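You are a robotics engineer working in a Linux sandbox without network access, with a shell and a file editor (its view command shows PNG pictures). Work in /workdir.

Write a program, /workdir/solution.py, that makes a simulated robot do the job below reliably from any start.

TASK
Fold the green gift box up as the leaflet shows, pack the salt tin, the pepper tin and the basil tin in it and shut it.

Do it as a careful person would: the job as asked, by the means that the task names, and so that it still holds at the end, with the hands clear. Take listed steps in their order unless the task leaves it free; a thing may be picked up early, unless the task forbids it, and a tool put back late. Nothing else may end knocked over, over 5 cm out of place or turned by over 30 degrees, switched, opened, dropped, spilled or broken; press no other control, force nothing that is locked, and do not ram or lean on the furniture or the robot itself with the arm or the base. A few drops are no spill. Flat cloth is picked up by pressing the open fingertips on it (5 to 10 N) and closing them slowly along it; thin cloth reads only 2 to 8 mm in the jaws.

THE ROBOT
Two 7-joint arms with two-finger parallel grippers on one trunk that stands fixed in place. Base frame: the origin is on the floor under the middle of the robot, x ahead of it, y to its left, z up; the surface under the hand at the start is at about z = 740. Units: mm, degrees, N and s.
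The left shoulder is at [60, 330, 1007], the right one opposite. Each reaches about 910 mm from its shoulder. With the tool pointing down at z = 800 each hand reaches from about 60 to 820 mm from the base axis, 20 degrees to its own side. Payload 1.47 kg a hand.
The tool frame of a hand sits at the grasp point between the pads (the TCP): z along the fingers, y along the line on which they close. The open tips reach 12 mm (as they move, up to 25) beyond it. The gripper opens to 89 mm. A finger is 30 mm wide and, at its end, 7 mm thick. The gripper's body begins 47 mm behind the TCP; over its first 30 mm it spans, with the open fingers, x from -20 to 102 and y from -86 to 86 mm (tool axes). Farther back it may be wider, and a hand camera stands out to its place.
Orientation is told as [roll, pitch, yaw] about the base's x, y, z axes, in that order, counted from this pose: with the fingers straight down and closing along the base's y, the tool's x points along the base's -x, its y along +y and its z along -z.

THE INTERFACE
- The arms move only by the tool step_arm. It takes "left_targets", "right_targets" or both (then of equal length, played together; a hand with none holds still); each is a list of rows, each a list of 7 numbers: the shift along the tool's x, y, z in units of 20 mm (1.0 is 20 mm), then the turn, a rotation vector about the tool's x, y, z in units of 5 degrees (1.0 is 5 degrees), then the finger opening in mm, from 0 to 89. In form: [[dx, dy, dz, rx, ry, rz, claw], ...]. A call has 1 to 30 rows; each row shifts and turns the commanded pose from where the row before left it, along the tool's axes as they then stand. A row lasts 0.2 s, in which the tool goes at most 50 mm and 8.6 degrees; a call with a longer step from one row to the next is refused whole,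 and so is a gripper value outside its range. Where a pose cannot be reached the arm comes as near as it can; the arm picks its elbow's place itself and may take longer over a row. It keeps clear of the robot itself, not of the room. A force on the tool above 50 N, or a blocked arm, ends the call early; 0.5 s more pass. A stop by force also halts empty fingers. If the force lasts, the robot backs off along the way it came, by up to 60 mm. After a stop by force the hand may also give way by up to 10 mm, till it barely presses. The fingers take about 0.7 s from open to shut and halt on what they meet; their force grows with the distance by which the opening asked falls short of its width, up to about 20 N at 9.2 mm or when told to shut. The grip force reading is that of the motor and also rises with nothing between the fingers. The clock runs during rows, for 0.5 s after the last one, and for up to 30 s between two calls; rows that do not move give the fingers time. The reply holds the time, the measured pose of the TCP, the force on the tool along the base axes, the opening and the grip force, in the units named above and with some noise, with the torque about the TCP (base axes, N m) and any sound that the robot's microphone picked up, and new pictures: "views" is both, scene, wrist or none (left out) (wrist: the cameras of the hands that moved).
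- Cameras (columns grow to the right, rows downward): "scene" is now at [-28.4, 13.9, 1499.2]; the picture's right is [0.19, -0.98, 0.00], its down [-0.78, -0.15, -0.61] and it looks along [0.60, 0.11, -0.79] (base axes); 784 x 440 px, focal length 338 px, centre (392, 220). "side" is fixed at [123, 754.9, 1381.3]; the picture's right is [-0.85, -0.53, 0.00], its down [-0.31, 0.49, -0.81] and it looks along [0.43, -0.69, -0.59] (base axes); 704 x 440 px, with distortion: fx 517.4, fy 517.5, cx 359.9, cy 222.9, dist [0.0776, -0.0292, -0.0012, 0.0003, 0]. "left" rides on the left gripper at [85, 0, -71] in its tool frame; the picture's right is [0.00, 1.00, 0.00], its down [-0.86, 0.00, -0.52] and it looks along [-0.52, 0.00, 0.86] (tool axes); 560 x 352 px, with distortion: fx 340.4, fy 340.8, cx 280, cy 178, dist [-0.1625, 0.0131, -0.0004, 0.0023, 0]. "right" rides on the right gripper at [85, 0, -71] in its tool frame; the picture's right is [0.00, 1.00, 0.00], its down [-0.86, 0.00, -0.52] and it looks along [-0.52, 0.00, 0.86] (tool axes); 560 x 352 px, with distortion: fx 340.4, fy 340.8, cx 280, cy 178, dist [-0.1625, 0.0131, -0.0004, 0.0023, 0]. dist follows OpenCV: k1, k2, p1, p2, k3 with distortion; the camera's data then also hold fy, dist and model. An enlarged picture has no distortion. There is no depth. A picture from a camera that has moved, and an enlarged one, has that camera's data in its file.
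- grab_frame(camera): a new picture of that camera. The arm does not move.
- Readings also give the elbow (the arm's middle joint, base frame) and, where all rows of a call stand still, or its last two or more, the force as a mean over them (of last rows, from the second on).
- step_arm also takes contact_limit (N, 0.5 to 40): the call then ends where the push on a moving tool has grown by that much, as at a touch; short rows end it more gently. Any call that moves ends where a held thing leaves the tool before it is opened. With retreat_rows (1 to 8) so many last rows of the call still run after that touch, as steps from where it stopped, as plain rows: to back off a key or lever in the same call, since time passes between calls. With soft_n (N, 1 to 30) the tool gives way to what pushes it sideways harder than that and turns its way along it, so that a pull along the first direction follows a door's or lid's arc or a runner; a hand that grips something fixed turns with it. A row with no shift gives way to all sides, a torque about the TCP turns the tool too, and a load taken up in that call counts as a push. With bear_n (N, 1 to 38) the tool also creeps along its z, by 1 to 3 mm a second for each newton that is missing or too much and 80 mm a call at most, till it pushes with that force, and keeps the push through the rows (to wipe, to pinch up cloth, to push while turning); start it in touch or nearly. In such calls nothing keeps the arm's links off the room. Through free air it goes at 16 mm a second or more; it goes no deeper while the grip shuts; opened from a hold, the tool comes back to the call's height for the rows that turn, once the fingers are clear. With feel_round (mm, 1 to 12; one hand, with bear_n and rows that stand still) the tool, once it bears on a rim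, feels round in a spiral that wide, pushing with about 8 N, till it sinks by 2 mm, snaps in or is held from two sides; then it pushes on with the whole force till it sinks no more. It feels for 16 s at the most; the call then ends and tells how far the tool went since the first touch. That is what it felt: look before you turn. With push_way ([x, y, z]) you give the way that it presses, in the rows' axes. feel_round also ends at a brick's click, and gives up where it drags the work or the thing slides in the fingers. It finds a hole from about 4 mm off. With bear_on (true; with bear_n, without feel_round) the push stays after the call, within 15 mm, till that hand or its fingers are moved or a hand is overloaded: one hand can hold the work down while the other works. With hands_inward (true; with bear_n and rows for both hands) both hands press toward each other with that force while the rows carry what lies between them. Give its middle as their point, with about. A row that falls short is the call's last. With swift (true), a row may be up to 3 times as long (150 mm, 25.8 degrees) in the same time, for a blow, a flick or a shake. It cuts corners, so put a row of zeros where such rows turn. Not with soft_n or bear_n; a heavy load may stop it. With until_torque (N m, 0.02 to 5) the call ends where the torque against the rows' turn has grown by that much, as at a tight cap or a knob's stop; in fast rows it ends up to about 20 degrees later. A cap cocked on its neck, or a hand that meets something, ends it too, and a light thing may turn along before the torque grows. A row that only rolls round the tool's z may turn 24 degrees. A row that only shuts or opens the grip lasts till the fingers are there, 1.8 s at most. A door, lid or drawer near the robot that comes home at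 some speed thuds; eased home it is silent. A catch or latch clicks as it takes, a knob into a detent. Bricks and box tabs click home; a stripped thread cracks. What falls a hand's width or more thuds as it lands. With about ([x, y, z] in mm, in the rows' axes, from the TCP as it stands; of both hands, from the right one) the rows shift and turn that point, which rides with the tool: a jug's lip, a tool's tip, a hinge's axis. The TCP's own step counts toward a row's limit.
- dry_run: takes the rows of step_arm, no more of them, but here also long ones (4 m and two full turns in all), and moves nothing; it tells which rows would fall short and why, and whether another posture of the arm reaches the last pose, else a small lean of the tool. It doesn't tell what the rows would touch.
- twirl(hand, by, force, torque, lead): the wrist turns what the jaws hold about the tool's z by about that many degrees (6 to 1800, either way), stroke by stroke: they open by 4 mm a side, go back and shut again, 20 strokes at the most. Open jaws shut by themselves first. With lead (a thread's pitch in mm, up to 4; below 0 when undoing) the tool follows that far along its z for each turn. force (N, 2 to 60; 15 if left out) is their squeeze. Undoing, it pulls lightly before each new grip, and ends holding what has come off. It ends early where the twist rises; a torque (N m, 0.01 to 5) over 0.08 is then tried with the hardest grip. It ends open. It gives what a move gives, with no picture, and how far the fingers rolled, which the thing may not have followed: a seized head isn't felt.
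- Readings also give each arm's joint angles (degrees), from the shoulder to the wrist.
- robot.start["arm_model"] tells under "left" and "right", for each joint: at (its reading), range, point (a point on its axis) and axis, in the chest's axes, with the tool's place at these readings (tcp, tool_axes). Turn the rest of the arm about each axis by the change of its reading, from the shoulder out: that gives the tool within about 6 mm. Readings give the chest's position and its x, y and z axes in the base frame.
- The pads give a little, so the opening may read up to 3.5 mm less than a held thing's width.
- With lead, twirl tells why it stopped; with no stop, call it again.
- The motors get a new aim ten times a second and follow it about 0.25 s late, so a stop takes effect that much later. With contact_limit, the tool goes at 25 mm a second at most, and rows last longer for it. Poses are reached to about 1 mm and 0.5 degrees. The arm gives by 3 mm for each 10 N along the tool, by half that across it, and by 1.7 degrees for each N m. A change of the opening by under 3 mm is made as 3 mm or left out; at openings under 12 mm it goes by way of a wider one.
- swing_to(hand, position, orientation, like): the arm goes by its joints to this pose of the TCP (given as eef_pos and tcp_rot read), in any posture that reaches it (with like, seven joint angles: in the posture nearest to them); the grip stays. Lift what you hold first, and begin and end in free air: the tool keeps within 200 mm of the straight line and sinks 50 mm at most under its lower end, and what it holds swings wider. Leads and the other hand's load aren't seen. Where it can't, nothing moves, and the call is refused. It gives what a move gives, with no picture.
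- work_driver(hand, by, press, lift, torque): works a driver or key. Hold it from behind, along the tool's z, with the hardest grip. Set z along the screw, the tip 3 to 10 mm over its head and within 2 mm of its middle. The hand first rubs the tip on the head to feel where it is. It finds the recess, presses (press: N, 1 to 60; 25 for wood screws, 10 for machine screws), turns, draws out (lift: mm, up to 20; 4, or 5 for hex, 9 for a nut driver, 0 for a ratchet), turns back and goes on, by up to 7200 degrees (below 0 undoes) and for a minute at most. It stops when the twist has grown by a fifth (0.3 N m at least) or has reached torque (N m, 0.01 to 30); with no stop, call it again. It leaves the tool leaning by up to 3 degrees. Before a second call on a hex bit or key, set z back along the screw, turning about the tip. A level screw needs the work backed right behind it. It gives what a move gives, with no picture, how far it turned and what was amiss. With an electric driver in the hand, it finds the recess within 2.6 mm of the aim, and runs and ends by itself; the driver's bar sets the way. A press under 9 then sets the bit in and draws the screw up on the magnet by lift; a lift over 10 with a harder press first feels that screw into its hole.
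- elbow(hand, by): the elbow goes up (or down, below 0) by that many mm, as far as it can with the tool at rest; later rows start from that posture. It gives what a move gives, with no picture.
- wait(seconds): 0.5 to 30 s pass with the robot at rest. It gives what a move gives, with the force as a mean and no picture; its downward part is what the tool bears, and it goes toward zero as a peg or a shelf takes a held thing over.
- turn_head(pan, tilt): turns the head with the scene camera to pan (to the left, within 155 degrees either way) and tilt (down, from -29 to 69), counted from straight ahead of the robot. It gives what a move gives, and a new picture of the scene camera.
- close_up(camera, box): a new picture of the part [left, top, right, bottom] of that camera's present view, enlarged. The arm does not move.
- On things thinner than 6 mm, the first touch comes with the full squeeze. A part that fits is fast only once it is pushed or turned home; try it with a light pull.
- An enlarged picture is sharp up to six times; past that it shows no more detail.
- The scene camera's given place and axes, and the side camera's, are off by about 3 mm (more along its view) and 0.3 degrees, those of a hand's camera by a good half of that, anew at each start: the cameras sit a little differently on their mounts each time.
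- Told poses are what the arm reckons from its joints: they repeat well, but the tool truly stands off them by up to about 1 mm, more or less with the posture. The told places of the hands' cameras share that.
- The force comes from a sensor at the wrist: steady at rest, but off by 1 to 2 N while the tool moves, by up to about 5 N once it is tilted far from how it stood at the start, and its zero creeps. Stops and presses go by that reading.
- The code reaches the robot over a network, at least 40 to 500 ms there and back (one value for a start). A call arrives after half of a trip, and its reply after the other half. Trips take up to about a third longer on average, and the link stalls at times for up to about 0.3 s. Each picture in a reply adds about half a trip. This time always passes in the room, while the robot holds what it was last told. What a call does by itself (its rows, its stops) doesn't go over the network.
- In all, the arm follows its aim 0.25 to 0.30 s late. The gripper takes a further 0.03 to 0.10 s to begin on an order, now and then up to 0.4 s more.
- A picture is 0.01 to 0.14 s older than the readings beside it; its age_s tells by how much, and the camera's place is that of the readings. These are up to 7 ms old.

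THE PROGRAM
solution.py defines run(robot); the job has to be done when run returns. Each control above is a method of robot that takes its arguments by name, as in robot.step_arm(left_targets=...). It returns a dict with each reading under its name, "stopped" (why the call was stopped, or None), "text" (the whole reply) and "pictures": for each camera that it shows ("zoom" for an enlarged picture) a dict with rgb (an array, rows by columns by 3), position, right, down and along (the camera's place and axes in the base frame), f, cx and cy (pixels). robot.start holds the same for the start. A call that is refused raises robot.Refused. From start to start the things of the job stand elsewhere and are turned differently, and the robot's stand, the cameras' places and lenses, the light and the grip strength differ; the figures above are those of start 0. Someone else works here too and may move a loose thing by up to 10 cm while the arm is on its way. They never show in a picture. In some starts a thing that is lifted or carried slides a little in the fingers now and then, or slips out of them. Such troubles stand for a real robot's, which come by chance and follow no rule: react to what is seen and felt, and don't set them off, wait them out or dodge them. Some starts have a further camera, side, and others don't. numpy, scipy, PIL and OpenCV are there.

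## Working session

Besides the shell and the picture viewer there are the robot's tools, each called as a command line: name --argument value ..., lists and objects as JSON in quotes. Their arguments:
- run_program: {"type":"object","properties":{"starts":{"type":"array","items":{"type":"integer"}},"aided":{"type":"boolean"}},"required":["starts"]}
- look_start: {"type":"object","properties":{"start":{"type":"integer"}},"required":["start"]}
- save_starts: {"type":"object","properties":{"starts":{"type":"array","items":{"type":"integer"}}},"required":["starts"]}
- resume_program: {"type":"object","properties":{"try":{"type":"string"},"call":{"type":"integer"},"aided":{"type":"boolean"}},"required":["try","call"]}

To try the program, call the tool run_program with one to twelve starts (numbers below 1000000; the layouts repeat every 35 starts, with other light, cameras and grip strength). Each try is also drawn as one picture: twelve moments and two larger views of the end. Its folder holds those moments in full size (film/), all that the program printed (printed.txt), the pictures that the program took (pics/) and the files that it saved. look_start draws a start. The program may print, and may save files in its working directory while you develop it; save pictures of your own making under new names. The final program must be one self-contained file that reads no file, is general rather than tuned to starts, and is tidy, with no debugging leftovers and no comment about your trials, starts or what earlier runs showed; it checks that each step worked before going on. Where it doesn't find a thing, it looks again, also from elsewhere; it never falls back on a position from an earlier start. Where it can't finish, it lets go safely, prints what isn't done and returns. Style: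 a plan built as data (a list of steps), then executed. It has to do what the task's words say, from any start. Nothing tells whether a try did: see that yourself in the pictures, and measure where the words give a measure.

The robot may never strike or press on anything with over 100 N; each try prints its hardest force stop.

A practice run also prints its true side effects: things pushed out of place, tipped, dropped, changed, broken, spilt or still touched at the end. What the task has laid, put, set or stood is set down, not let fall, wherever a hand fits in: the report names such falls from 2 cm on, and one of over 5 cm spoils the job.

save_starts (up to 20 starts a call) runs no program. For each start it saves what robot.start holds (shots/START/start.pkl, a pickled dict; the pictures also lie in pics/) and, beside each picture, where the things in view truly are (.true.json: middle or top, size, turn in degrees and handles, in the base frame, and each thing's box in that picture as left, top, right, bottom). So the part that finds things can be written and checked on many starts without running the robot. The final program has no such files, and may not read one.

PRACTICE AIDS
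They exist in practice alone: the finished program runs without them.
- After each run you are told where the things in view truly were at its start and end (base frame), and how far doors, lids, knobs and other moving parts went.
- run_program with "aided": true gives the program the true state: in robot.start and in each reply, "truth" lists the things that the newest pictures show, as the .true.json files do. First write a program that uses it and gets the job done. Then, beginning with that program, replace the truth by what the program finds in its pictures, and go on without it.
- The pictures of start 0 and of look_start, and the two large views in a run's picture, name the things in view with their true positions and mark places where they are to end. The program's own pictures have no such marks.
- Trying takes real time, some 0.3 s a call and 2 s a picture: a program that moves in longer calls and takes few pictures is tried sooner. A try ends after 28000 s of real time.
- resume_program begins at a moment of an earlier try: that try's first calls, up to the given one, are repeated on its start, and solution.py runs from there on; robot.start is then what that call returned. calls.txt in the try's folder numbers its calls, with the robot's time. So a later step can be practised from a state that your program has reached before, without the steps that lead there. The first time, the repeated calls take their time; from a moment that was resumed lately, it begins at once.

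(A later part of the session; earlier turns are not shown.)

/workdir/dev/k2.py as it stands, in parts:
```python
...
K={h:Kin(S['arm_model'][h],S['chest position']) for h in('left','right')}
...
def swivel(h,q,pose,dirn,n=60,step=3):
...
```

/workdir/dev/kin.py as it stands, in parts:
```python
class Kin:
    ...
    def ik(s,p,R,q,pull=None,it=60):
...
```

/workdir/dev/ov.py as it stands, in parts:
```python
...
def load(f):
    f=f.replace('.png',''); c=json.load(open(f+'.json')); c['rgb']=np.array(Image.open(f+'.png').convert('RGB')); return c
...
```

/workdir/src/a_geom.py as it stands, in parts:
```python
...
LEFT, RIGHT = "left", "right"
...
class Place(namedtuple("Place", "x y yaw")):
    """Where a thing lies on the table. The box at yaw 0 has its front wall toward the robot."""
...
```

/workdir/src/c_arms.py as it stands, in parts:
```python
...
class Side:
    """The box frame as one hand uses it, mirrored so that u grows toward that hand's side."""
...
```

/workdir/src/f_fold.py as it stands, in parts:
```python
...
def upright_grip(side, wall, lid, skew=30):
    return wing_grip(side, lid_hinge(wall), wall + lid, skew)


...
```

```bash
cd /workdir; for d in runs/075*; do echo $d $(stat -c %y $d/solution.py | cut -c12-19) $(stat -c %y $d/trace.txt | cut -c12-19) $(tail -1 $d/calls.txt); grep -E "^TINS|^FAIL" $d/trace.txt | cut -c1-330; done
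```

```text
runs/075_start13 19:14:33 19:47:35 473 952.7 s close_up
TINS [[-45.2, 8.2, 12.0], [41.9, 4.7, 12.0], [-1.1, 5.0, 12.0]] {'fr': 89, 'ba': 91, 'LID': 90, 'tu': 90, 'lfe': 90, 'lbe': 90, 'lo': 90, 'lt': 88, 'li': 91, 'lw': 91, 'rfe': 90, 'rbe': 90, 'ro': 90, 'rt': 93, 'ri': 87, 'rw': 89}
runs/075_start15 19:14:16 19:48:18 509 971.5 s close_up
TINS [[-44.1, 3.2, 12.0], [41.9, 6.7, 12.0], [-1.0, 2.0, 12.0]] {'fr': 89, 'ba': 91, 'LID': 91, 'tu': 88, 'lfe': 90, 'lbe': 90, 'lo': 90, 'lt': 90, 'li': 89, 'lw': 89, 'rfe': 90, 'rbe': 90, 'ro': 90, 'rt': 90, 'ri': 89, 'rw': 89}
runs/075_start17 19:14:15 19:49:18 463 969.6 s close_up
FAILED
runs/075_start3 19:14:31 19:47:14 507 942.5 s close_up
TINS [[-41.0, 0.6, 12.0], [41.9, 2.5, 12.0], [1.0, 1.0, 12.0]] {'fr': 89, 'ba': 91, 'LID': 92, 'tu': 88, 'lfe': 90, 'lbe': 90, 'lo': 90, 'lt': 93, 'li': 86, 'lw': 90, 'rfe': 90, 'rbe': 90, 'ro': 90, 'rt': 92, 'ri': 87, 'rw': 89}
runs/075_start36 19:14:35 19:51:57 454 1058.1 s close_up
TINS [[-46.0, 5.0, 12.0], [39.0, 10.0, 12.0], [-2.0, 6.0, 12.0]] {'fr': 89, 'ba': 91, 'LID': 91, 'tu': 89, 'lfe': 90, 'lbe': 90, 'lo': 90, 'lt': 93, 'li': 86, 'lw': 90, 'rfe': 90, 'rbe': 90, 'ro': 90, 'rt': 90, 'ri': 89, 'rw': 89}
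runs/075_start39 19:14:16 19:52:57 488 1087.0 s close_up
TINS [[-41.9, 5.7, 12.0], [42.1, 3.3, 12.0], [0.0, 1.0, 12.0]] {'fr': 89, 'ba': 91, 'LID': 91, 'tu': 88, 'lfe': 90, 'lbe': 90, 'lo': 90, 'lt': 90, 'li': 89, 'lw': 89, 'rfe': 90, 'rbe': 90, 'ro': 90, 'rt': 90, 'ri': 89, 'rw': 89}
runs/075_start42 19:14:15 19:26:20 187 344.2 s close_up
FAILED
runs/075_start51 19:14:35 19:50:59 481 1049.6 s close_up
TINS [[-42.0, 1.3, 12.0], [41.9, 8.7, 12.0], [-0.1, 6.0, 12.0]] {'fr': 89, 'ba': 91, 'LID': 90, 'tu': 90, 'lfe': 90, 'lbe': 90, 'lo': 90, 'lt': 92, 'li': 87, 'lw': 90, 'rfe': 90, 'rbe': 90, 'ro': 90, 'rt': 90, 'ri': 90, 'rw': 89}
```

```bash
cd /workdir; cat > dev/st.sh <<'E'
#!/bin/bash
# st.sh RUN STEP [from,to lines] [width] [keepq]
d=$(ls -d /workdir/runs/$1 | head -1); echo "== $(basename $d)"
awk -v s=$2 '/^STEP /{f=($2==s)} f' $d/trace.txt | { if [ -z "$5" ]; then sed -E 's/ q=\[[^]]*\]//g'; else cat; fi; } | sed -E 's/ t=[0-9.]*//; s/stopped in row ([0-9]+) \([a-z]* hand\): /STOP\1 /; s/, /,/g' | sed -n "${3:-1,40}p" | cut -c1-${4:-170}
E
chmod +x dev/st.sh; dev/st.sh 075_start3 4 1,9 230 q; dev/st.sh 075_start17 4 1,9 230 q; dev/st.sh 075_start15 3 1,24 200 q; dev/st.sh 075_start17 15 1,22 260 q
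```

```text
== 075_start3
STEP 4 pull the blank to the edge (call 71) table=[388.4,340.9,-449.1]
  [72] shift_blank L p=[422,137,795] F=[0,0,0] g=0.0 q=[-37,16,64,140,-26,35,-68] R p=[565,-186,795] F=[0,0,0] g=0.0 q=[-34,40,56,113,-43,51,-71]  |  @494,-23,-1
  [73] shift_blank L p=[422,136,764] F=[0,0,0] g=0.0 q=[-30,22,54,140,-35,32,-62] STOP1 the force on the tool passed i |  @494,-23,-1
  [74] let_go L p=[422,136,849] F=[0,0,0] g=0.0 q=[-68,6,97,139,-9,42,-80]  |  @494,-23,-1
  [75] let_go R p=[565,-186,880] F=[0,0,0] g=0.0 q=[-40,32,64,110,-34,60,-76]  |  @494,-23,-1
  [76] rest/lift L p=[422,136,1021] F=[0,0,0] g=0.0 q=[-87,25,125,121,-21,75,-69]  |  @494,-23,-1
  [77] rest L p=[441,340,1020] F=[0,0,0] g=0.0 q=[-103,47,122,124,-38,86,-97]  |  @494,-23,-1
  [78] rest L p=[440,340,1020] F=[0,0,0] g=0.0 q=[-102,48,122,124,-39,87,-96]  |  @494,-23,-1
  [79] rest/lift R p=[565,-186,1021] F=[0,0,0] g=0.0 q=[-45,24,74,96,-23,78,-83]  |  @494,-23,-1
== 075_start17
STEP 4 pull the blank to the edge (call 68) table=[288.5,487.7,-298.3]
  [69] shift_blank L p=[373,212,795] F=[0,0,0] g=0.0 q=[-88,17,104,155,-31,33,-72] R p=[516,-111,794] F=[0,0,0] g=0.0 q=[-25,35,54,118,-39,48,-63]  |  @446,51,-1
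  [70] shift_blank L p=[373,212,764] F=[-2,2,5] g=0.0 q=[-64,10,80,156,-24,24,-77] STOP1 the force on the tool passed i |  @446,51,-1
  [71] let_go L p=[373,211,850] F=[0,0,0] g=0.0 q=[-101,28,121,152,-33,48,-69]  |  @446,51,-1
  [72] let_go R p=[516,-112,879] F=[0,0,0] g=0.0 q=[-32,26,64,115,-28,56,-70]  |  @446,51,-1
  [73] rest/lift L p=[373,211,1021] F=[0,1,0] g=0.0 q=[-105,40,139,133,-26,80,-69]  |  @446,51,-1
  [74] rest L p=[440,340,1022] F=[0,0,0] g=0.0 q=[-105,44,123,124,-36,85,-99]  |  @446,51,-1
  [75] rest L p=[440,340,1020] F=[-1,0,0] g=0.0 q=[-103,46,122,124,-38,86,-97]  |  @446,51,-1
  [76] rest/lift R p=[517,-111,1021] F=[1,0,0] g=0.0 q=[-40,16,74,101,-16,75,-78]  |  @446,51,-1
== 075_start15
STEP 3 check the head camera against the hands' (call 63) table=[399.0,342.0,-456.0]
  [64] calibrate L p=[460,-32,965] F=[0,0,0] g=0.0 q=[-15,30,70,98,-30,73,-118]  |  @495,-28,-2
  [65] hand_view/wait L p=[460,-32,965] F=[0,0,0] g=0.0 R p=[440,-340,1020] F=[0,0,0] g=0.0  |  @495,-28,-2
  [66] grab_frame
  [67] calibrate L p=[530,-101,965] F=[0,0,0] g=0.0 q=[17,42,42,67,-27,81,-34]  |  @495,-28,-2
  [68] calibrate L p=[600,-32,965] F=[0,0,0] g=0.0 q=[19,41,26,63,-17,80,42]  |  @495,-28,-2
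  [69] hand_view/wait L p=[600,-32,965] F=[0,0,0] g=0.0 R p=[440,-339,1020] F=[0,0,0] g=0.0  |  @495,-28,-2
  [70] grab_frame
  [71] rest/lift L p=[600,-32,1020] F=[0,0,0] g=0.0 q=[22,42,25,50,-17,90,41]  |  @495,-28,-2
  [72] calibrate/rest L p=[440,339,1020] F=[0,0,0] g=0.0 q=[-17,-20,14,128,5,72,-136]  |  @495,-28,-2
  [73] calibrate/rest L p=[440,340,1021] F=[0,0,0] g=0.0 q=[-107,43,124,125,-34,84,-100]  |  @495,-28,-2
  [74] calibrate R p=[460,-31,964] F=[0,0,0] g=0.0 q=[-34,26,82,109,-27,69,-123]  |  @495,-28,-2
  [75] hand_view/wait L p=[440,340,1020] F=[0,0,0] g=0.0 R p=[460,-32,964] F=[0,0,0] g=0.0  |  @495,-28,-2
  [76] grab_frame
  [77] calibrate R p=[530,39,965] F=[0,0,0] g=0.0 q=[3,34,48,82,-25,75,-37]  |  @495,-28,-2
  [78] calibrate R p=[600,-31,964] F=[0,0,0] g=0.0 q=[7,33,31,76,-17,75,38]  |  @495,-28,-2
  [79] hand_view/wait L p=[440,340,1020] F=[0,0,0] g=0.0 R p=[600,-31,964] F=[0,0,0] g=0.0  |  @495,-28,-2
  [80] grab_frame
  [81] rest/lift R p=[600,-31,1020] F=[0,0,0] g=0.0 q=[9,33,31,67,-16,84,37]  |  @495,-28,-2
  [82] calibrate/rest R p=[440,-339,1019] F=[0,0,0] g=0.0 q=[-21,-20,17,128,6,72,-137]  |  @495,-28,-2
  [83] swing_to REFUSED swing_to was refused: it found no way there; nothing moved
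  [84] rest R p=[441,-340,1021] F=[0,0,0] g=0.0 q=[-21,-20,17,127,6,72,-137]  |  @495,-28,-2
  [85] rest R p=[440,-340,1020] F=[0,0,0] g=0.0 q=[-107,43,124,125,-34,83,-100]  |  @495,-28,-2
  [86] calibrate L p=[461,-32,966] F=[0,0,0] g=0.0 q=[-15,30,70,99,-30,73,-118]  |  @495,-28,-2
== 075_start17
STEP 15 fold the tuck flap (call 353) table=[288.5,487.7,-298.3]
  [354] hold_down/approach L p=[450,128,900] F=[-1,1,0] g=0.0 q=[-77,70,96,140,-54,48,-104]  | fr=90 ba=90 LID=-15 lfe=90 lbe=90 lo=89.6 lt=88.1 li=91.2 lw=90 rw=89 @479,39,3
  [355] hold_down/approach L p=[450,128,847] F=[0,1,0] g=0.0 q=[-74,70,86,141,-60,41,-104]  | fr=90 ba=90 LID=-15 lfe=90 lbe=90 lo=89.6 lt=88.1 li=91.2 lw=90 rw=89 @479,39,3
  [356] fold_tuck/hold_down L p=[450,128,831] F=[-1,0,1] g=0.0 q=[-73,70,83,141,-62,39,-104] STOP1 the force on the tool changed  | fr=90 ba=90 LID=-15 lfe=90 lbe=90 lo=89.5 lt=88.1 li=91.2 lw=90 rt=90.2 @479,39,3
  [357] hold_down/press L p=[450,127,829] F=[-4,1,14] g=0.0 q=[-73,70,83,141,-63,39,-104]  | fr=90 ba=90 LID=-15 lfe=90 lbe=90 lo=90.4 lt=88.1 li=91.2 lw=90 rt=90.2 @479,39,3
  [358] take/approach R p=[608,-32,992] F=[0,0,-1] g=49.9 q=[8,67,61,21,-24,113,-55]  (row 10: the arm is stretched; short by 26.0 mm and 4.0 degrees) | fr=90 ba=90 LID=-15 lfe=90 lbe=90 lo=90.4 lt=90.6 li=89.8 lw=90 rw=89 @479,39,3
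  [359] take/approach R p=[608,-30,991] F=[0,1,-1] g=49.9 q=[10,67,58,18,-22,114,-55]  (row 1: the arm is stretched; short by 26.0 mm and 4.0 degrees) | fr=90 ba=90 LID=-15 lfe=90 lbe=90 lo=90.4 lt=90.6 li=89.8 lw=90 rw=89 @479,39,3
  [360] let_go L p=[448,177,891] F=[-1,1,0] g=0.0 q=[-85,72,96,142,-52,51,-112]  | fr=90 ba=90 LID=-15 lfe=90 lbe=90 lo=89.6 lt=89.5 li=89.8 lw=90 rw=89 @478,43,3
  [361] let_go R p=[608,-31,993] F=[0,1,-1] g=49.9 q=[9,67,58,19,-22,114,-55]  (row 1: the arm is stretched; short by 12.0 mm and 0.0 degrees) | fr=90 ba=90 LID=-15 lfe=90 lbe=90 lo=89.6 lt=89.5 li=89.8 lw=90 rw=89 @478,43,3
  [362] let_go R p=[608,-32,995] F=[0,1,-1] g=49.9 q=[9,66,58,20,-21,114,-55]  (row 1: the arm is stretched; short by 11.0 mm and 0.0 degrees) | fr=90 ba=90 LID=-15 lfe=90 lbe=90 lo=89.6 lt=89.5 li=89.8 lw=90 rw=89 @478,43,3
  [363] let_go R p=[608,-32,996] F=[0,1,-1] g=49.9 q=[8,66,58,21,-21,113,-55]  (row 1: the arm is stretched; short by 11.0 mm and 0.0 degrees) | fr=90 ba=90 LID=-15 lfe=90 lbe=90 lo=89.6 lt=89.5 li=89.8 lw=90 rw=89 @478,43,3
  [364] let_go R p=[608,-33,999] F=[1,1,0] g=49.9 q=[7,64,52,24,-16,112,-56]  (row 1: the arm is stretched; short by 10.0 mm and 0.0 degrees) | fr=90 ba=90 LID=-15 lfe=90 lbe=90 lo=89.6 lt=89.5 li=89.8 lw=90 rw=89 @478,43,3
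  [365] let_go R p=[608,-35,999] F=[0,1,-1] g=49.9 q=[6,63,51,26,-14,111,-56]  (row 1: the arm is stretched; short by 10.0 mm and 0.0 degrees) | fr=90 ba=90 LID=-15 lfe=90 lbe=90 lo=89.6 lt=89.5 li=89.8 lw=90 rw=89 @478,43,3
  [366] let_go R p=[609,-36,1001] F=[0,1,-1] g=49.9 q=[8,64,50,24,-14,112,-56]  (row 1: the arm is stretched; short by 9.0 mm and 0.0 degrees) | fr=90 ba=90 LID=-15 lfe=90 lbe=90 lo=89.6 lt=89.5 li=89.8 lw=90 rw=89 @478,43,3
  [367] rest/lift L p=[448,176,1017] F=[-1,1,0] g=0.0 q=[-85,70,114,132,-38,65,-109]  | ba=90 LID=-15 lfe=90 lo=89.6 lt=89.5 li=89.8 lw=90 rbe=90 rt=90.2 rw=89 @478,43,3
  [368] rest L p=[441,343,1018] F=[-1,1,0] g=0.0 q=[-99,50,121,124,-41,89,-95]  | ba=90 LID=-15 lt=89.5 lw=90 rfe=90 rbe=90 ro=89.6 rt=90.2 ri=89.2 rw=89 @478,43,3
  [369] rest L p=[440,340,1020] F=[-1,1,0] g=0.0 q=[-98,51,122,124,-42,90,-94]  | ba=90 LID=-15 lt=89.5 lw=90 rfe=90 rbe=90 ro=89.6 rt=90.2 ri=89.2 rw=89 @478,43,3
  [370] rest/lift R p=[608,-36,1003] F=[0,0,-1] g=49.9 q=[8,63,50,24,-14,112,-56]  (row 1: the arm is stretched; short by 16.0 mm and 0.0 degrees) | ba=90 LID=-15 lt=89.5 lw=90 rfe=90 rbe=90 ro=89.6 rt=90.2 ri=89.2 rw=89 @478,43,3
  [371] rest R p=[441,-339,1019] F=[1,0,0] g=49.9 q=[-104,45,123,125,-36,85,-98]  | LID=-15 lfe=90 lbe=90 lo=89.6 lt=89.5 li=89.8 lw=90 ro=89.6 rt=90.2 rw=89 @478,43,3
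  [372] rest R p=[440,-340,1020] F=[1,0,0] g=49.9 q=[-103,46,123,124,-38,86,-98]  | LID=-15 lfe=90 lbe=90 lo=89.6 lt=89.5 li=89.8 lw=90 ro=89.6 rt=90.2 rw=89 @478,43,3
  [373] close_up
LOOK [373] [475.9,41.9,2.1] err=[-2.1,-1.1,-0.8] LID=-27/-15 tu=-10/0 lw=89/90 rw=89/89 1.0s [-336.3,-131.6,41] [205.8,144.4,36] [268.5,-131.2,-3]
```

```bash
cd /workdir; grep -E "^LOOK|^STEP" runs/075_start42/trace.txt | cut -c1-150 | tail -9; dev/st.sh 075_start42 6 1,36 200 q; dev/st.sh 075_start3 16 1,24 150
```

```text
STEP 4 pull the blank to the edge (call 50) table=[385.7, 391.0, -403.0]
LOOK [62] [473.5, -3.6, -2.8] err=[-0.5, -0.6, 0.2]  0.2s
STEP 5 fold the front wall up (call 62) table=[385.7, 391.0, -403.0]
LOOK [80] [475.4, -3.9, -1.6] err=[-0.6, -0.9, 0.4] fr=86/87? 0.4s
STEP 6 fold the back wall up (call 80) table=[385.7, 391.0, -403.0]
LOOK [114] [443.9, 11.2, -19.2] err=[-0.1, 0.2, -0.2] fr=86/87? ba=52/52? LID=7/7? 1.7s
LOOK [134] [499.8, 33.0, 10.0] err=[-0.1, 0.0, 0.0] fr=84/85? ba=49/43? LID=-1/5? 0.8s
LOOK [167] [451.1, 6.5, -12.8] err=[-0.9, 0.5, 0.2] fr=86/86? ba=54/54? LID=3/7? 1.9s
LOOK [187] [502.2, 33.0, 9.2] err=[0.2, 0.0, 0.2] fr=85/86? ba=49/43? LID=-4/5? 0.8s
== 075_start42
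STEP 6 fold the back wall up (call 80) table=[385.7,391.0,-403.0]
  [81] take/approach L p=[414,36,880] F=[0,0,0] g=40.0 q=[-67,-9,107,130,9,44,-57]  | fr=87 lfe=-13 rfe=-13 @476,-3,-2
  [82] take/approach L p=[415,36,854] F=[0,-1,1] g=40.0 q=[-73,-14,113,131,16,41,-63]  | fr=87 lfe=-13 rfe=-13 @476,-3,-2
  [83] take/slide_on L p=[418,36,798] F=[0,0,1] g=40.0 q=[-84,-23,124,132,29,35,-72]  | fr=87 lfe=-13 rfe=-13 @476,-3,-2
  [84] slide_on/grip L p=[418,36,798] F=[0,0,1] g=2.8 q=[-84,-23,124,132,29,35,-72]  | fr=86 lfe=-13 rfe=-13 @475,-3,-2
  [85] slide_on/wait L p=[418,36,798] F=[0,0,1] g=2.8 R p=[440,-340,1020] F=[0,0,0] g=0.0  | fr=86 lfe=-13 rfe=-13 @475,-3,-2
  [86] lift_back/hold_front L p=[436,35,799] F=[0,0,1] g=2.8 q=[-91,-27,128,125,32,43,-75]  | fr=90 lfe=-13 rfe=-13 @490,-3,0
  [87] lift_back/approach R p=[662,-163,940] F=[0,1,1] g=60.1 q=[-45,51,59,92,25,56,-13]  | fr=90 lfe=-13 rfe=-13 @489,-3,0
  [88] lift_back/approach R p=[663,-163,898] F=[0,1,1] g=60.1 q=[-43,54,57,93,24,54,-16]  | fr=90 lfe=-13 rfe=-13 @490,-3,0
  [89] fold_back/lift_back R p=[663,-163,899] F=[0,1,1] g=60.1 q=[-18,40,21,90,54,67,-32]  | fr=90 lfe=-13 rfe=-13 @490,-3,0
  [90] fold_back/lift_back L p=[436,74,837] F=[0,0,1] g=2.8 q=[-102,-8,129,138,56,37,-109]  | fr=89 lfe=-13 lo=12.3 lt=6.7 li=6.0 rfe=-13 @489,13,0
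  [91] lift_back/slide_on R p=[662,-85,858] F=[0,1,1] g=60.1 q=[-12,45,23,90,57,58,-33]  | fr=89 lfe=-13 lo=12.2 lt=6.7 li=6.0 rfe=-13 @489,13,0
  [92] slide_on/grip R p=[662,-86,858] F=[0,1,1] g=2.8 q=[-12,45,23,90,57,58,-33]  | fr=90 lfe=-13 lo=11.8 lt=6.7 li=6.0 rfe=-13 @489,14,0
  [93] slide_on/wait L p=[436,74,837] F=[0,0,1] g=2.8 R p=[662,-86,858] F=[0,1,1] g=2.8  | fr=90 lfe=-13 lo=11.8 lt=6.7 li=6.0 rfe=-13 @489,14,0
  [94] fold_back/lift_back L p=[435,35,799] F=[-4,2,3] g=3.1 q=[-91,-26,128,125,31,42,-74] R p=[508,-116,856] F=[4,1,3] g=3.1 q=[-44,46,43,123,68,67,-175]  | fr=90 ba=100 LID=11 lfe=-13 rfe=-13 @488,-
  [95] lift_back/grip R p=[508,-116,857] F=[1,2,1] g=13.3 q=[-44,46,43,123,69,66,-175]  | fr=91 ba=98 LID=12 lfe=-13 rfe=-13 @489,-4,0
  [96] fold_back/lift_back R p=[504,-112,865] F=[0,1,1] g=13.3 q=[-41,18,50,136,83,44,-167]  | fr=92 ba=98 LID=12 lfe=-13 rfe=-13 rw=2 @489,-4,0
  [97] lift_back/grip R p=[505,-112,866] F=[2,0,3] g=3.1 q=[-41,18,50,136,83,44,-167]  | fr=91 ba=100 LID=10 lfe=-13 rfe=-13 @489,-4,-1
  [98] release/grip L p=[436,34,798] F=[-1,0,1] g=30.1 q=[-91,-27,128,125,32,42,-74]  | fr=87 ba=98 LID=13 tu=-3 lfe=-13 rfe=-13 rw=-2 @488,-2,-2
  [99] lift_back/release L p=[436,35,848] F=[-1,0,0] g=30.1 q=[-85,-20,121,124,24,48,-69]  | fr=87 ba=98 LID=13 tu=-4 lfe=-13 rfe=-13 ro=2.3 rw=-6 @493,2,-7
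  [100] fold_back/lift_back L p=[376,234,888] F=[0,0,1] g=30.1 q=[-105,37,124,150,-36,59,-44]  | fr=87 ba=97 LID=14 lfe=-13 rfe=-13 ro=1.8 rw=-5 @491,1,-5
  [101] fold_back/bend R p=[496,-110,858] F=[0,1,2] g=2.8 q=[-46,21,56,138,85,41,-174] STOP4 the force on the tool passed  | fr=87 ba=104 LID=12 lfe=-13 rfe=-13 @484,-2,0
  [102] fold_back/bend R p=[534,-112,871] F=[0,1,2] g=2.8 q=[-40,26,49,126,64,45,-141]  | fr=87 ba=83 LID=12 lfe=-13 rfe=-13 @484,-4,0
  [103] let_go/grip R p=[534,-113,870] F=[0,1,1] g=59.2 q=[-40,26,49,126,64,46,-140]  | ba=54 LID=7 lfe=-13 @446,12,-18
  [104] let_go L p=[376,235,974] F=[0,0,0] g=30.1 q=[-107,43,134,140,-31,74,-45]  | fr=87 ba=53 LID=7 rfe=-13 @445,12,-18
  [105] let_go R p=[528,-186,914] F=[0,1,1] g=59.2 q=[-49,17,46,126,60,60,-138]  | ba=52 LID=7 lfe=-13 rfe=-13 @444,11,-19
  [106] rest/lift L p=[375,234,1021] F=[0,0,0] g=30.1 q=[-106,43,138,134,-28,82,-46]  | ba=52 LID=7 lfe=-13 rfe=-13 @444,11,-19
  [107] rest L p=[440,340,1020] F=[0,0,1] g=30.1 q=[-99,51,122,124,-41,89,-94]  | fr=87 ba=52 LID=7 rfe=-13 @444,11,-19
  [108] rest L p=[440,340,1020] F=[0,0,1] g=30.1 q=[-98,52,122,124,-42,90,-93]  | fr=87 ba=52 LID=7 rfe=-13 @444,11,-19
  [109] rest/lift R p=[528,-186,1021] F=[0,1,1] g=59.2 q=[-52,2,46,122,62,75,-129]  | ba=52 LID=7 lfe=-13 @444,11,-19
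  [110] rest R p=[440,-341,1021] F=[0,1,0] g=59.2 q=[-54,-28,43,127,20,75,-150]  | lfe=-13 @444,11,-19
  [111] rest R p=[441,-340,1020] F=[0,0,0] g=59.2 q=[-107,42,124,125,-34,83,-100]  | lfe=-13 @444,11,-19
  [112] close_up
  [113] close_up
  [114] close_up
LOOK [114] [443.9,11.2,-19.2] err=[-0.1,0.2,-0.2] fr=86/87? ba=52/52? LID=7/7? 1.7s
== 075_start3
STEP 16 pack the salt tin (call 376) table=[388.4,340.9,-449.1]
  [377] close_up
  [378] close_up
TIN salt [558.9,278.4,2.0] err=[0.9,0.4,2.0]
  [379] close_up
TIN pepper [528.9,-368.1,94.0] err=[-0.1,-1.1,0.0]
  [380] close_up
TIN basil [745.4,-308.6,162.0] err=[0.4,-0.6,-1.0]
  [381] dry_run
  [382] pick_tin/approach L p=[533,277,939] F=[0,0,0] g=60.0  | LID=-18 tu=64 lfe=90 lbe=90 lo=89.6 lt=93.0 li=86.3 lw=90 ro=89.6 rt=92.3 rw=88 @491,-
  [383] pick_tin/approach L p=[533,277,867] F=[0,0,0] g=60.0  | ba=91 LID=-18 tu=64 lfe=90 lbe=90 lo=89.6 lt=93.0 li=86.3 lw=90 rt=92.3 rw=88 @491,-29
  [384] hand_view/wait L p=[533,277,867] F=[0,0,0] g=60.0 R p=[441,-339,1019] F=[0,0,0] g=40.0  | ba=91 LID=-18 tu=64 lfe=90 lbe=90 lo=89.6 lt=93.0 li
  [385] grab_frame
TIN salt [560.9,276.4,0.0] err=[2.9,-1.6,0.0]
  [386] take/approach L p=[549,276,799] F=[0,0,0] g=60.0  | fr=90 ba=91 LID=-18 lfe=90 lbe=90 lo=89.6 lt=93.0 li=86.3 lw=90 rt=92.3 rw=88 @491,-29,0
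  [387] take/slide_on L p=[556,276,770] F=[0,0,0] g=60.0  | fr=90 ba=91 LID=-18 lfe=90 lbe=90 lo=89.6 lt=93.0 li=86.3 lw=90 rt=92.3 rw=88 @491,-29,0
  [388] slide_on/grip L p=[556,277,770] F=[0,0,0] g=28.1  | fr=90 ba=91 LID=-18 lfe=90 lbe=90 lo=89.6 lt=93.0 li=86.3 lw=90 rt=92.3 rw=88 @491,-29,0
  [389] slide_on/wait L p=[556,277,770] F=[0,0,0] g=28.1 R p=[441,-339,1019] F=[0,0,0] g=40.0  | fr=90 ba=91 LID=-18 lfe=90 lbe=90 lo=89.6 lt=93.0 li=
  [390] let_go L p=[538,277,853] F=[0,0,0] g=28.1  | ba=91 LID=-18 tu=64 lfe=90 lbe=90 lo=89.6 lt=93.0 li=86.3 lw=90 rt=92.3 rw=88 @491,-29,0
  [391] rest/lift L p=[538,276,1020] F=[0,0,0] g=28.1  | tu=64 lbe=90 lo=89.6 lt=93.0 li=86.3 lw=90 rfe=90 ro=89.6 rt=92.3 ri=87.1 rw=88 @491,-29,0
  [392] rest L p=[440,340,1020] F=[0,0,0] g=28.1  | LID=-18 tu=64 lo=89.6 lt=93.0 lw=90 rfe=90 rbe=90 ro=89.6 rt=92.3 ri=87.1 rw=88 @491,-29,0
  [393] rest L p=[440,340,1020] F=[1,0,0] g=28.1  | LID=-18 tu=64 lo=89.6 lt=93.0 lw=90 rfe=90 rbe=90 ro=89.6 rt=92.3 ri=87.1 rw=88 @491,-29,0
  [394] rest R p=[440,-341,1021] F=[0,0,0] g=40.0  | LID=-18 tu=64 lo=89.6 lt=93.0 lw=90 rfe=90 rbe=90 ro=89.6 rt=92.3 ri=87.1 rw=88 @491,-29,0
  [395] rest R p=[440,-340,1020] F=[0,0,1] g=40.0  | LID=-18 tu=64 lo=89.6 lt=93.0 lw=90 rfe=90 rbe=90 ro=89.6 rt=92.3 ri=87.1 rw=88 @491,-29,0
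```

```bash
cd /workdir; grep -E "^LOOK" runs/075_start17/trace.txt | tail -9 | cut -c1-90; grep -E "^TIN salt" runs/075_start3/trace.txt | tail -4; for d in runs/074* runs/075*; do echo $d $(grep -m1 "^STEP 6" $d/trace.txt | sed 's/.*table=//'); awk '/^STEP /{f=($2==6)} f' $d/trace.txt | grep -E "fold_back/lift_back L.* R p|lift_back/grip R.*g=[23]|fold_back/bend R" | head -3 | sed -E 's/.*R p=(\[[^]]*\]).*q=(\[[^]]*\]).*/\1 \2/; s/, /,/g' | tr '\n' '|'; echo; done; python3 -c "
import pickle
S=pickle.load(open('shots/2/start.pkl','rb'))
print([j['range'] for j in S['arm_model']['right']['joints']] if 'joints' in S['arm_model']['right'] else S['arm_model']['right'].keys())"; cat dev/ov.py
```

```text
LOOK [263] [481.5, 43.1, 2.8] err=[-1.5, -0.9, -0.2] LID=0/2 rfe=85/86? rbe=78/86? ro=49/4
LOOK [287] [480.6, 41.0, 2.8] err=[-1.4, -1.0, -0.2] LID=-15/-15 rfe=85/86? rbe=78/86? ro=
LOOK [315] [481.8, 39.1, 3.0] err=[-1.2, -0.9, 0.1] LID=-15/-15 0.3s
LOOK [334] [479.6, 38.5, 3.4] err=[-1.5, -1.5, 0.3] LID=-14/-15 rw=90/89 0.5s
LOOK [353] [477.4, 38.5, 2.9] err=[-1.6, -0.5, -0.1] LID=-26/-15 lw=90/90 rw=89/89 0.6s
LOOK [373] [475.9, 41.9, 2.1] err=[-2.1, -1.1, -0.8] LID=-27/-15 tu=-10/0 lw=89/90 rw=89/8
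LOOK [403] [475.9, 48.4, 2.1] err=[-1.1, -1.6, 0.2] LID=-33/-15 tu=-10/0 lw=89/90 rw=89/89
LOOK [433] [476.8, 53.3, 1.8] err=[-1.2, -0.7, -0.2] LID=-31/-15 tu=-10/0 lw=89/90 rw=89/8
LOOK [463] [476.2, 57.3, 2.6] err=[-1.8, -1.7, -0.4] LID=-13/-15 tu=-1/0 lw=90/90 rw=90/89
TIN salt [558.9, 278.4, 2.0] err=[0.9, 0.4, 2.0]
TIN salt [560.9, 276.4, 0.0] err=[2.9, -1.6, 0.0]
TIN salt [503.9, 319.4, 0.0] err=[-0.1, 1.4, 0.0]
TIN salt [505.9, 316.9, 0.0] err=[1.9, -1.1, 0.0]
runs/074_start0 [388.6, 441.9, -350.1]
[508,-90,856] [-46,51,50,123,67,60,-174]|[505,-86,867] [-45,23,60,135,83,37,-167]|[439,-86,819] [-74,94,69,159,10,-25,-177]|
runs/075_start13 [337.7, 438.5, -349.5]
[505,-91,856] [-44,48,48,124,70,61,-175]|[503,-88,866] [-43,21,56,135,85,39,-168]|[437,-87,819] [-74,94,69,160,10,-26,-176]|
runs/075_start15 [387.7, 344.6, -453.4]
[508,-140,856] [-45,45,40,122,67,70,-174]|[505,-137,866] [-42,17,47,136,80,48,-167]|[439,-136,819] [-86,87,68,161,10,-14,-177]|
runs/075_start17 [288.5, 487.7, -298.3]
[456,-66,855] [-59,62,64,134,61,42,-175]|[454,-62,866] [-64,56,88,146,64,2,-160]|[387,-61,821] [-71,98,64,166,4,-36,-177]|
runs/075_start3 [388.4, 340.9, -449.1]
[507,-140,856] [-45,45,41,123,67,70,-174]|[505,-137,865] [-42,17,47,136,80,48,-167]|[439,-136,819] [-86,87,68,161,9,-14,-177]|
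runs/075_start36 [387.1, 492.5, -303.5]
[508,-67,855] [-45,52,52,123,69,56,-175]|[506,-63,866] [-44,27,62,134,85,32,-168]|[440,-63,820] [-69,97,70,158,10,-30,-177]|
runs/075_start39 [338.8, 491.0, -301.0]
[507,-66,856] [-44,52,52,123,69,56,-175]|[504,-62,866] [-43,26,62,134,85,33,-168]|[439,-62,822] [-68,97,70,158,10,-30,-177]|
runs/075_start42 [385.7, 391.0, -403.0]
[508,-116,856] [-44,46,43,123,68,67,-175]|[505,-112,866] [-41,18,50,136,83,44,-167]|[496,-110,858] [-46,21,56,138,85,41,-174]|
runs/075_start51 [387.5, 289.0, -499.0]
[508,-165,856] [-42,42,34,121,67,76,-175]|[505,-162,866] [-37,15,38,136,78,53,-167]|[439,-162,820] [-91,84,56,159,-42,-7,-136]|
dict_keys(['at', 'range', 'point', 'axis', 'slides', 'tcp', 'tool_axes'])
import glob,json,pickle,time,sys
exec("".join(open(f).read() for f in sorted(glob.glob('/workdir/src/*.py'))))
from PIL import Image
def load(f):
    f=f.replace('.png',''); c=json.load(open(f+'.json')); c['rgb']=np.array(Image.open(f+'.png').convert('RGB')); return c
def overlay(pic,match,place,angles,col=(255,0,255)):
    im=pic['rgb'].copy() if isinstance(pic,dict) else pic
    for name,(turn,shift) in panel_frames(place,angles).items():
        cv2.polylines(im,[match.view.polygon(PANELS[name].outline@turn.T+shift)],True,col,1,cv2.LINE_AA,shift=4)
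    return im
def run_pics(run):
    """call number -> picture file, for a run with a trace"""
    d=glob.glob(f'/workdir/runs/{run}*')[0]
    calls=[int(m[1]) for l in open(d+'/trace.txt') for m in [re.match(r'\s+\[(\d+)\] (close_up|grab_frame|turn_head)(?! REF)',l)] if m]
    fs=sorted(glob.glob(d+'/pics/*.png'),key=lambda f:int(f.split('/')[-1].split('_')[0]))
    return d,dict(zip(calls[::-1],fs[::-1]))
```

```bash
cd /workdir; sed -n 12,25p dev/k2.py; cat dev/kin.py; cat > /tmp/a.py <<'E'
exec(open('/workdir/dev/k2.py').read())
print(np.round(S['arm_model']['right']['range']).tolist())
side=Side(RIGHT,Place(490,-3,0))
for wall,lid in ((104,8),(120,6),(142,4)):
    p=upright_grip(side,wall,lid); print('wall',wall)
    q,e=K['right'].ik(p.point,p.axes,np.array([-41,18,50,136,83,44,-167.]),it=200)
    swivel('right',q,p,1,n=60,step=3); print('--'); swivel('right',q,p,-1,n=60,step=3)
    break
E
python3 /tmp/a.py | head -60; for d in runs/074* runs/075*; do awk '/^STEP /{f=($2==4)} f' $d/trace.txt | sed -n '2,3p' | sed -E 's/.*L p=(\[[^]]*\]) F=[^q]*q=(\[[^]]*\]).*/\1 \2/; s/, /,/g' | tr '\n' '|'; echo; done
```

```text
def swivel(h,q,pose,dirn,n=60,step=3):
    out=[]; k=K[h]; prev=None
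    for i in range(n):
        t,Q,P,A=k.fk(q); J=np.c_[np.cross(A,t-P)/200,A].T
        nv=np.linalg.svd(J)[2][-1]
        if prev is None:
            dz=k.fk(q+nv)[2][3][2]-P[3][2]; nv=nv*np.sign(dz)*dirn
        elif nv@prev<0: nv=-nv
        prev=nv; q2,e=k.ik(pose.point,pose.axes,q+nv*step)
        if e>.5: break
        q=q2; out.append(q)
    return out
def show(h,q):
    P=K[h].fk(q)[2]; print(np.round(q).astype(int).tolist(),'elbow',np.round(P[3]).astype(int).tolist(),'wrist',np.round(P[4]).astype(int).tolist())
class Kin:
    def __init__(s,m,chest):
        s.at=np.array(m['at'],float); s.rng=np.array(m['range'],float)
        s.pt=np.array(m['point'],float)+np.array(chest); s.ax=np.array(m['axis'],float); s.ax/=np.linalg.norm(s.ax,axis=1)[:,None]
        s.tcp=np.array(m['tcp'],float)+np.array(chest); s.R=np.array(m['tool_axes'],float).T
        u,_,vt=np.linalg.svd(s.R); s.R=u@vt
    def fk(s,q):
        R=np.eye(3); t=np.zeros(3); P=[];A=[]
        Rs=Rot.from_rotvec(s.ax*np.radians(np.asarray(q)-s.at)[:,None]).as_matrix()
        for i in range(7):
            P.append(R@s.pt[i]+t); A.append(R@s.ax[i])
            t=R@(s.pt[i]-Rs[i]@s.pt[i])+t; R=R@Rs[i]
        return R@s.tcp+t,R@s.R,np.array(P),np.array(A)
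    def ik(s,p,R,q,pull=None,it=60):
        q=np.array(q,float)
        for k in range(it):
            t,Q,P,A=s.fk(q)
            e=np.r_[(p-t)/200,Rot.from_matrix(R@Q.T).as_rotvec()]
            J=np.c_[np.cross(A,t-P)/200,A].T
            Ji=J.T@np.linalg.inv(J@J.T+1e-3*np.eye(6))
            d=Ji@e
            if pull is not None and k<it-10: d+=(np.eye(7)-Ji@J)@np.radians(pull-q)*0.3
            elif np.linalg.norm(e)<1e-4: break
            d=np.degrees(d); d*=min(1,15/max(1e-9,np.abs(d).max()))
            q=np.clip(q+d,s.rng[:,0]+3,s.rng[:,1]-3)
        t,Q,P,A=s.fk(q)
        return q,np.linalg.norm(p-t)+200*np.linalg.norm(Rot.from_matrix(R@Q.T).as_rotvec())
[[-175.0, 175.0], [-116.0, 118.0], [-175.0, 175.0], [-3.0, 181.0], [-175.0, 175.0], [-95.0, 178.0], [-175.0, 175.0]]
wall 104
--
[565,181,795] [-34,40,56,112,-43,51,-70]|[565,182,764] [-31,43,52,112,-46,48,-68]|
[566,184,795] [-34,40,55,112,-43,51,-71]|[566,184,764] [-32,43,53,112,-47,48,-68]|
[424,134,795] [-36,17,63,140,-26,36,-67]|[423,134,764] [-29,22,54,139,-35,32,-61]|
[373,212,795] [-88,17,104,155,-31,33,-72]|[373,212,764] [-64,10,80,156,-24,24,-77]|
[422,137,795] [-37,16,64,140,-26,35,-68]|[422,136,764] [-30,22,54,140,-35,32,-62]|
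[557,212,794] [-40,38,57,116,-43,50,-73]|[558,212,765] [-37,41,53,116,-46,47,-71]|
[564,211,795] [-39,40,57,114,-44,51,-72]|[564,211,764] [-36,43,54,114,-47,48,-71]|
[432,159,794] [-41,17,64,140,-27,36,-71]|[433,159,764] [-33,22,55,140,-35,32,-65]|
[429,110,794] [-29,20,59,136,-30,37,-62]|[430,109,764] [-24,25,52,135,-36,34,-58]|
```

```bash
cd /workdir; ls; wc -l src/*; ls dev; ls runs | tail -20
```

```text
dev
pics
runs
shots
solution.py
src
start0
  175 src/a_geom.py
  231 src/b_sight.py
  238 src/c_arms.py
  137 src/d_job.py
  165 src/e_table.py
  297 src/f_fold.py
  166 src/g_lid.py
  102 src/h_plan.py
 1511 total
build.py
e1.py
e10.py
e11.py
e12.py
e13.py
e14.py
e15.py
e16.py
e17.py
e18.py
e19.py
e2.py
e20.py
e21.py
e22.py
e23.py
e24.py
e25.py
e26.py
e27.py
e28.py
e29.py
e3.py
e4.py
e5.py
e6.py
e7.py
e8.py
e9.py
geo.py
hook.py
inbox.py
k2.py
kin.py
lat.sh
layouts.pkl
lib0.py
lib1.py
mont.py
off.py
ov.py
pr.sh
r1.py
reach.py
s_back.py
s_ears.py
s_edge.py
s_front.py
s_lid.py
s_shift.py
s_side.py
s_tin.py
st.sh
sub.py
t1.py
t2.py
t3.py
t4.py
t5.py
t6.py
tr.sh
util.py
v1.py
v2.py
v3.py
v4.py
v5.py
walk.py
x.sh
x1.py
065_start10
065_start5
066_start5
067_start5
068_start5
069_start10
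069_start14
070_start10
071_start10
072_start10
073_start10
074_start0
075_start13
075_start15
075_start17
075_start3
075_start36
075_start39
075_start42
075_start51
```

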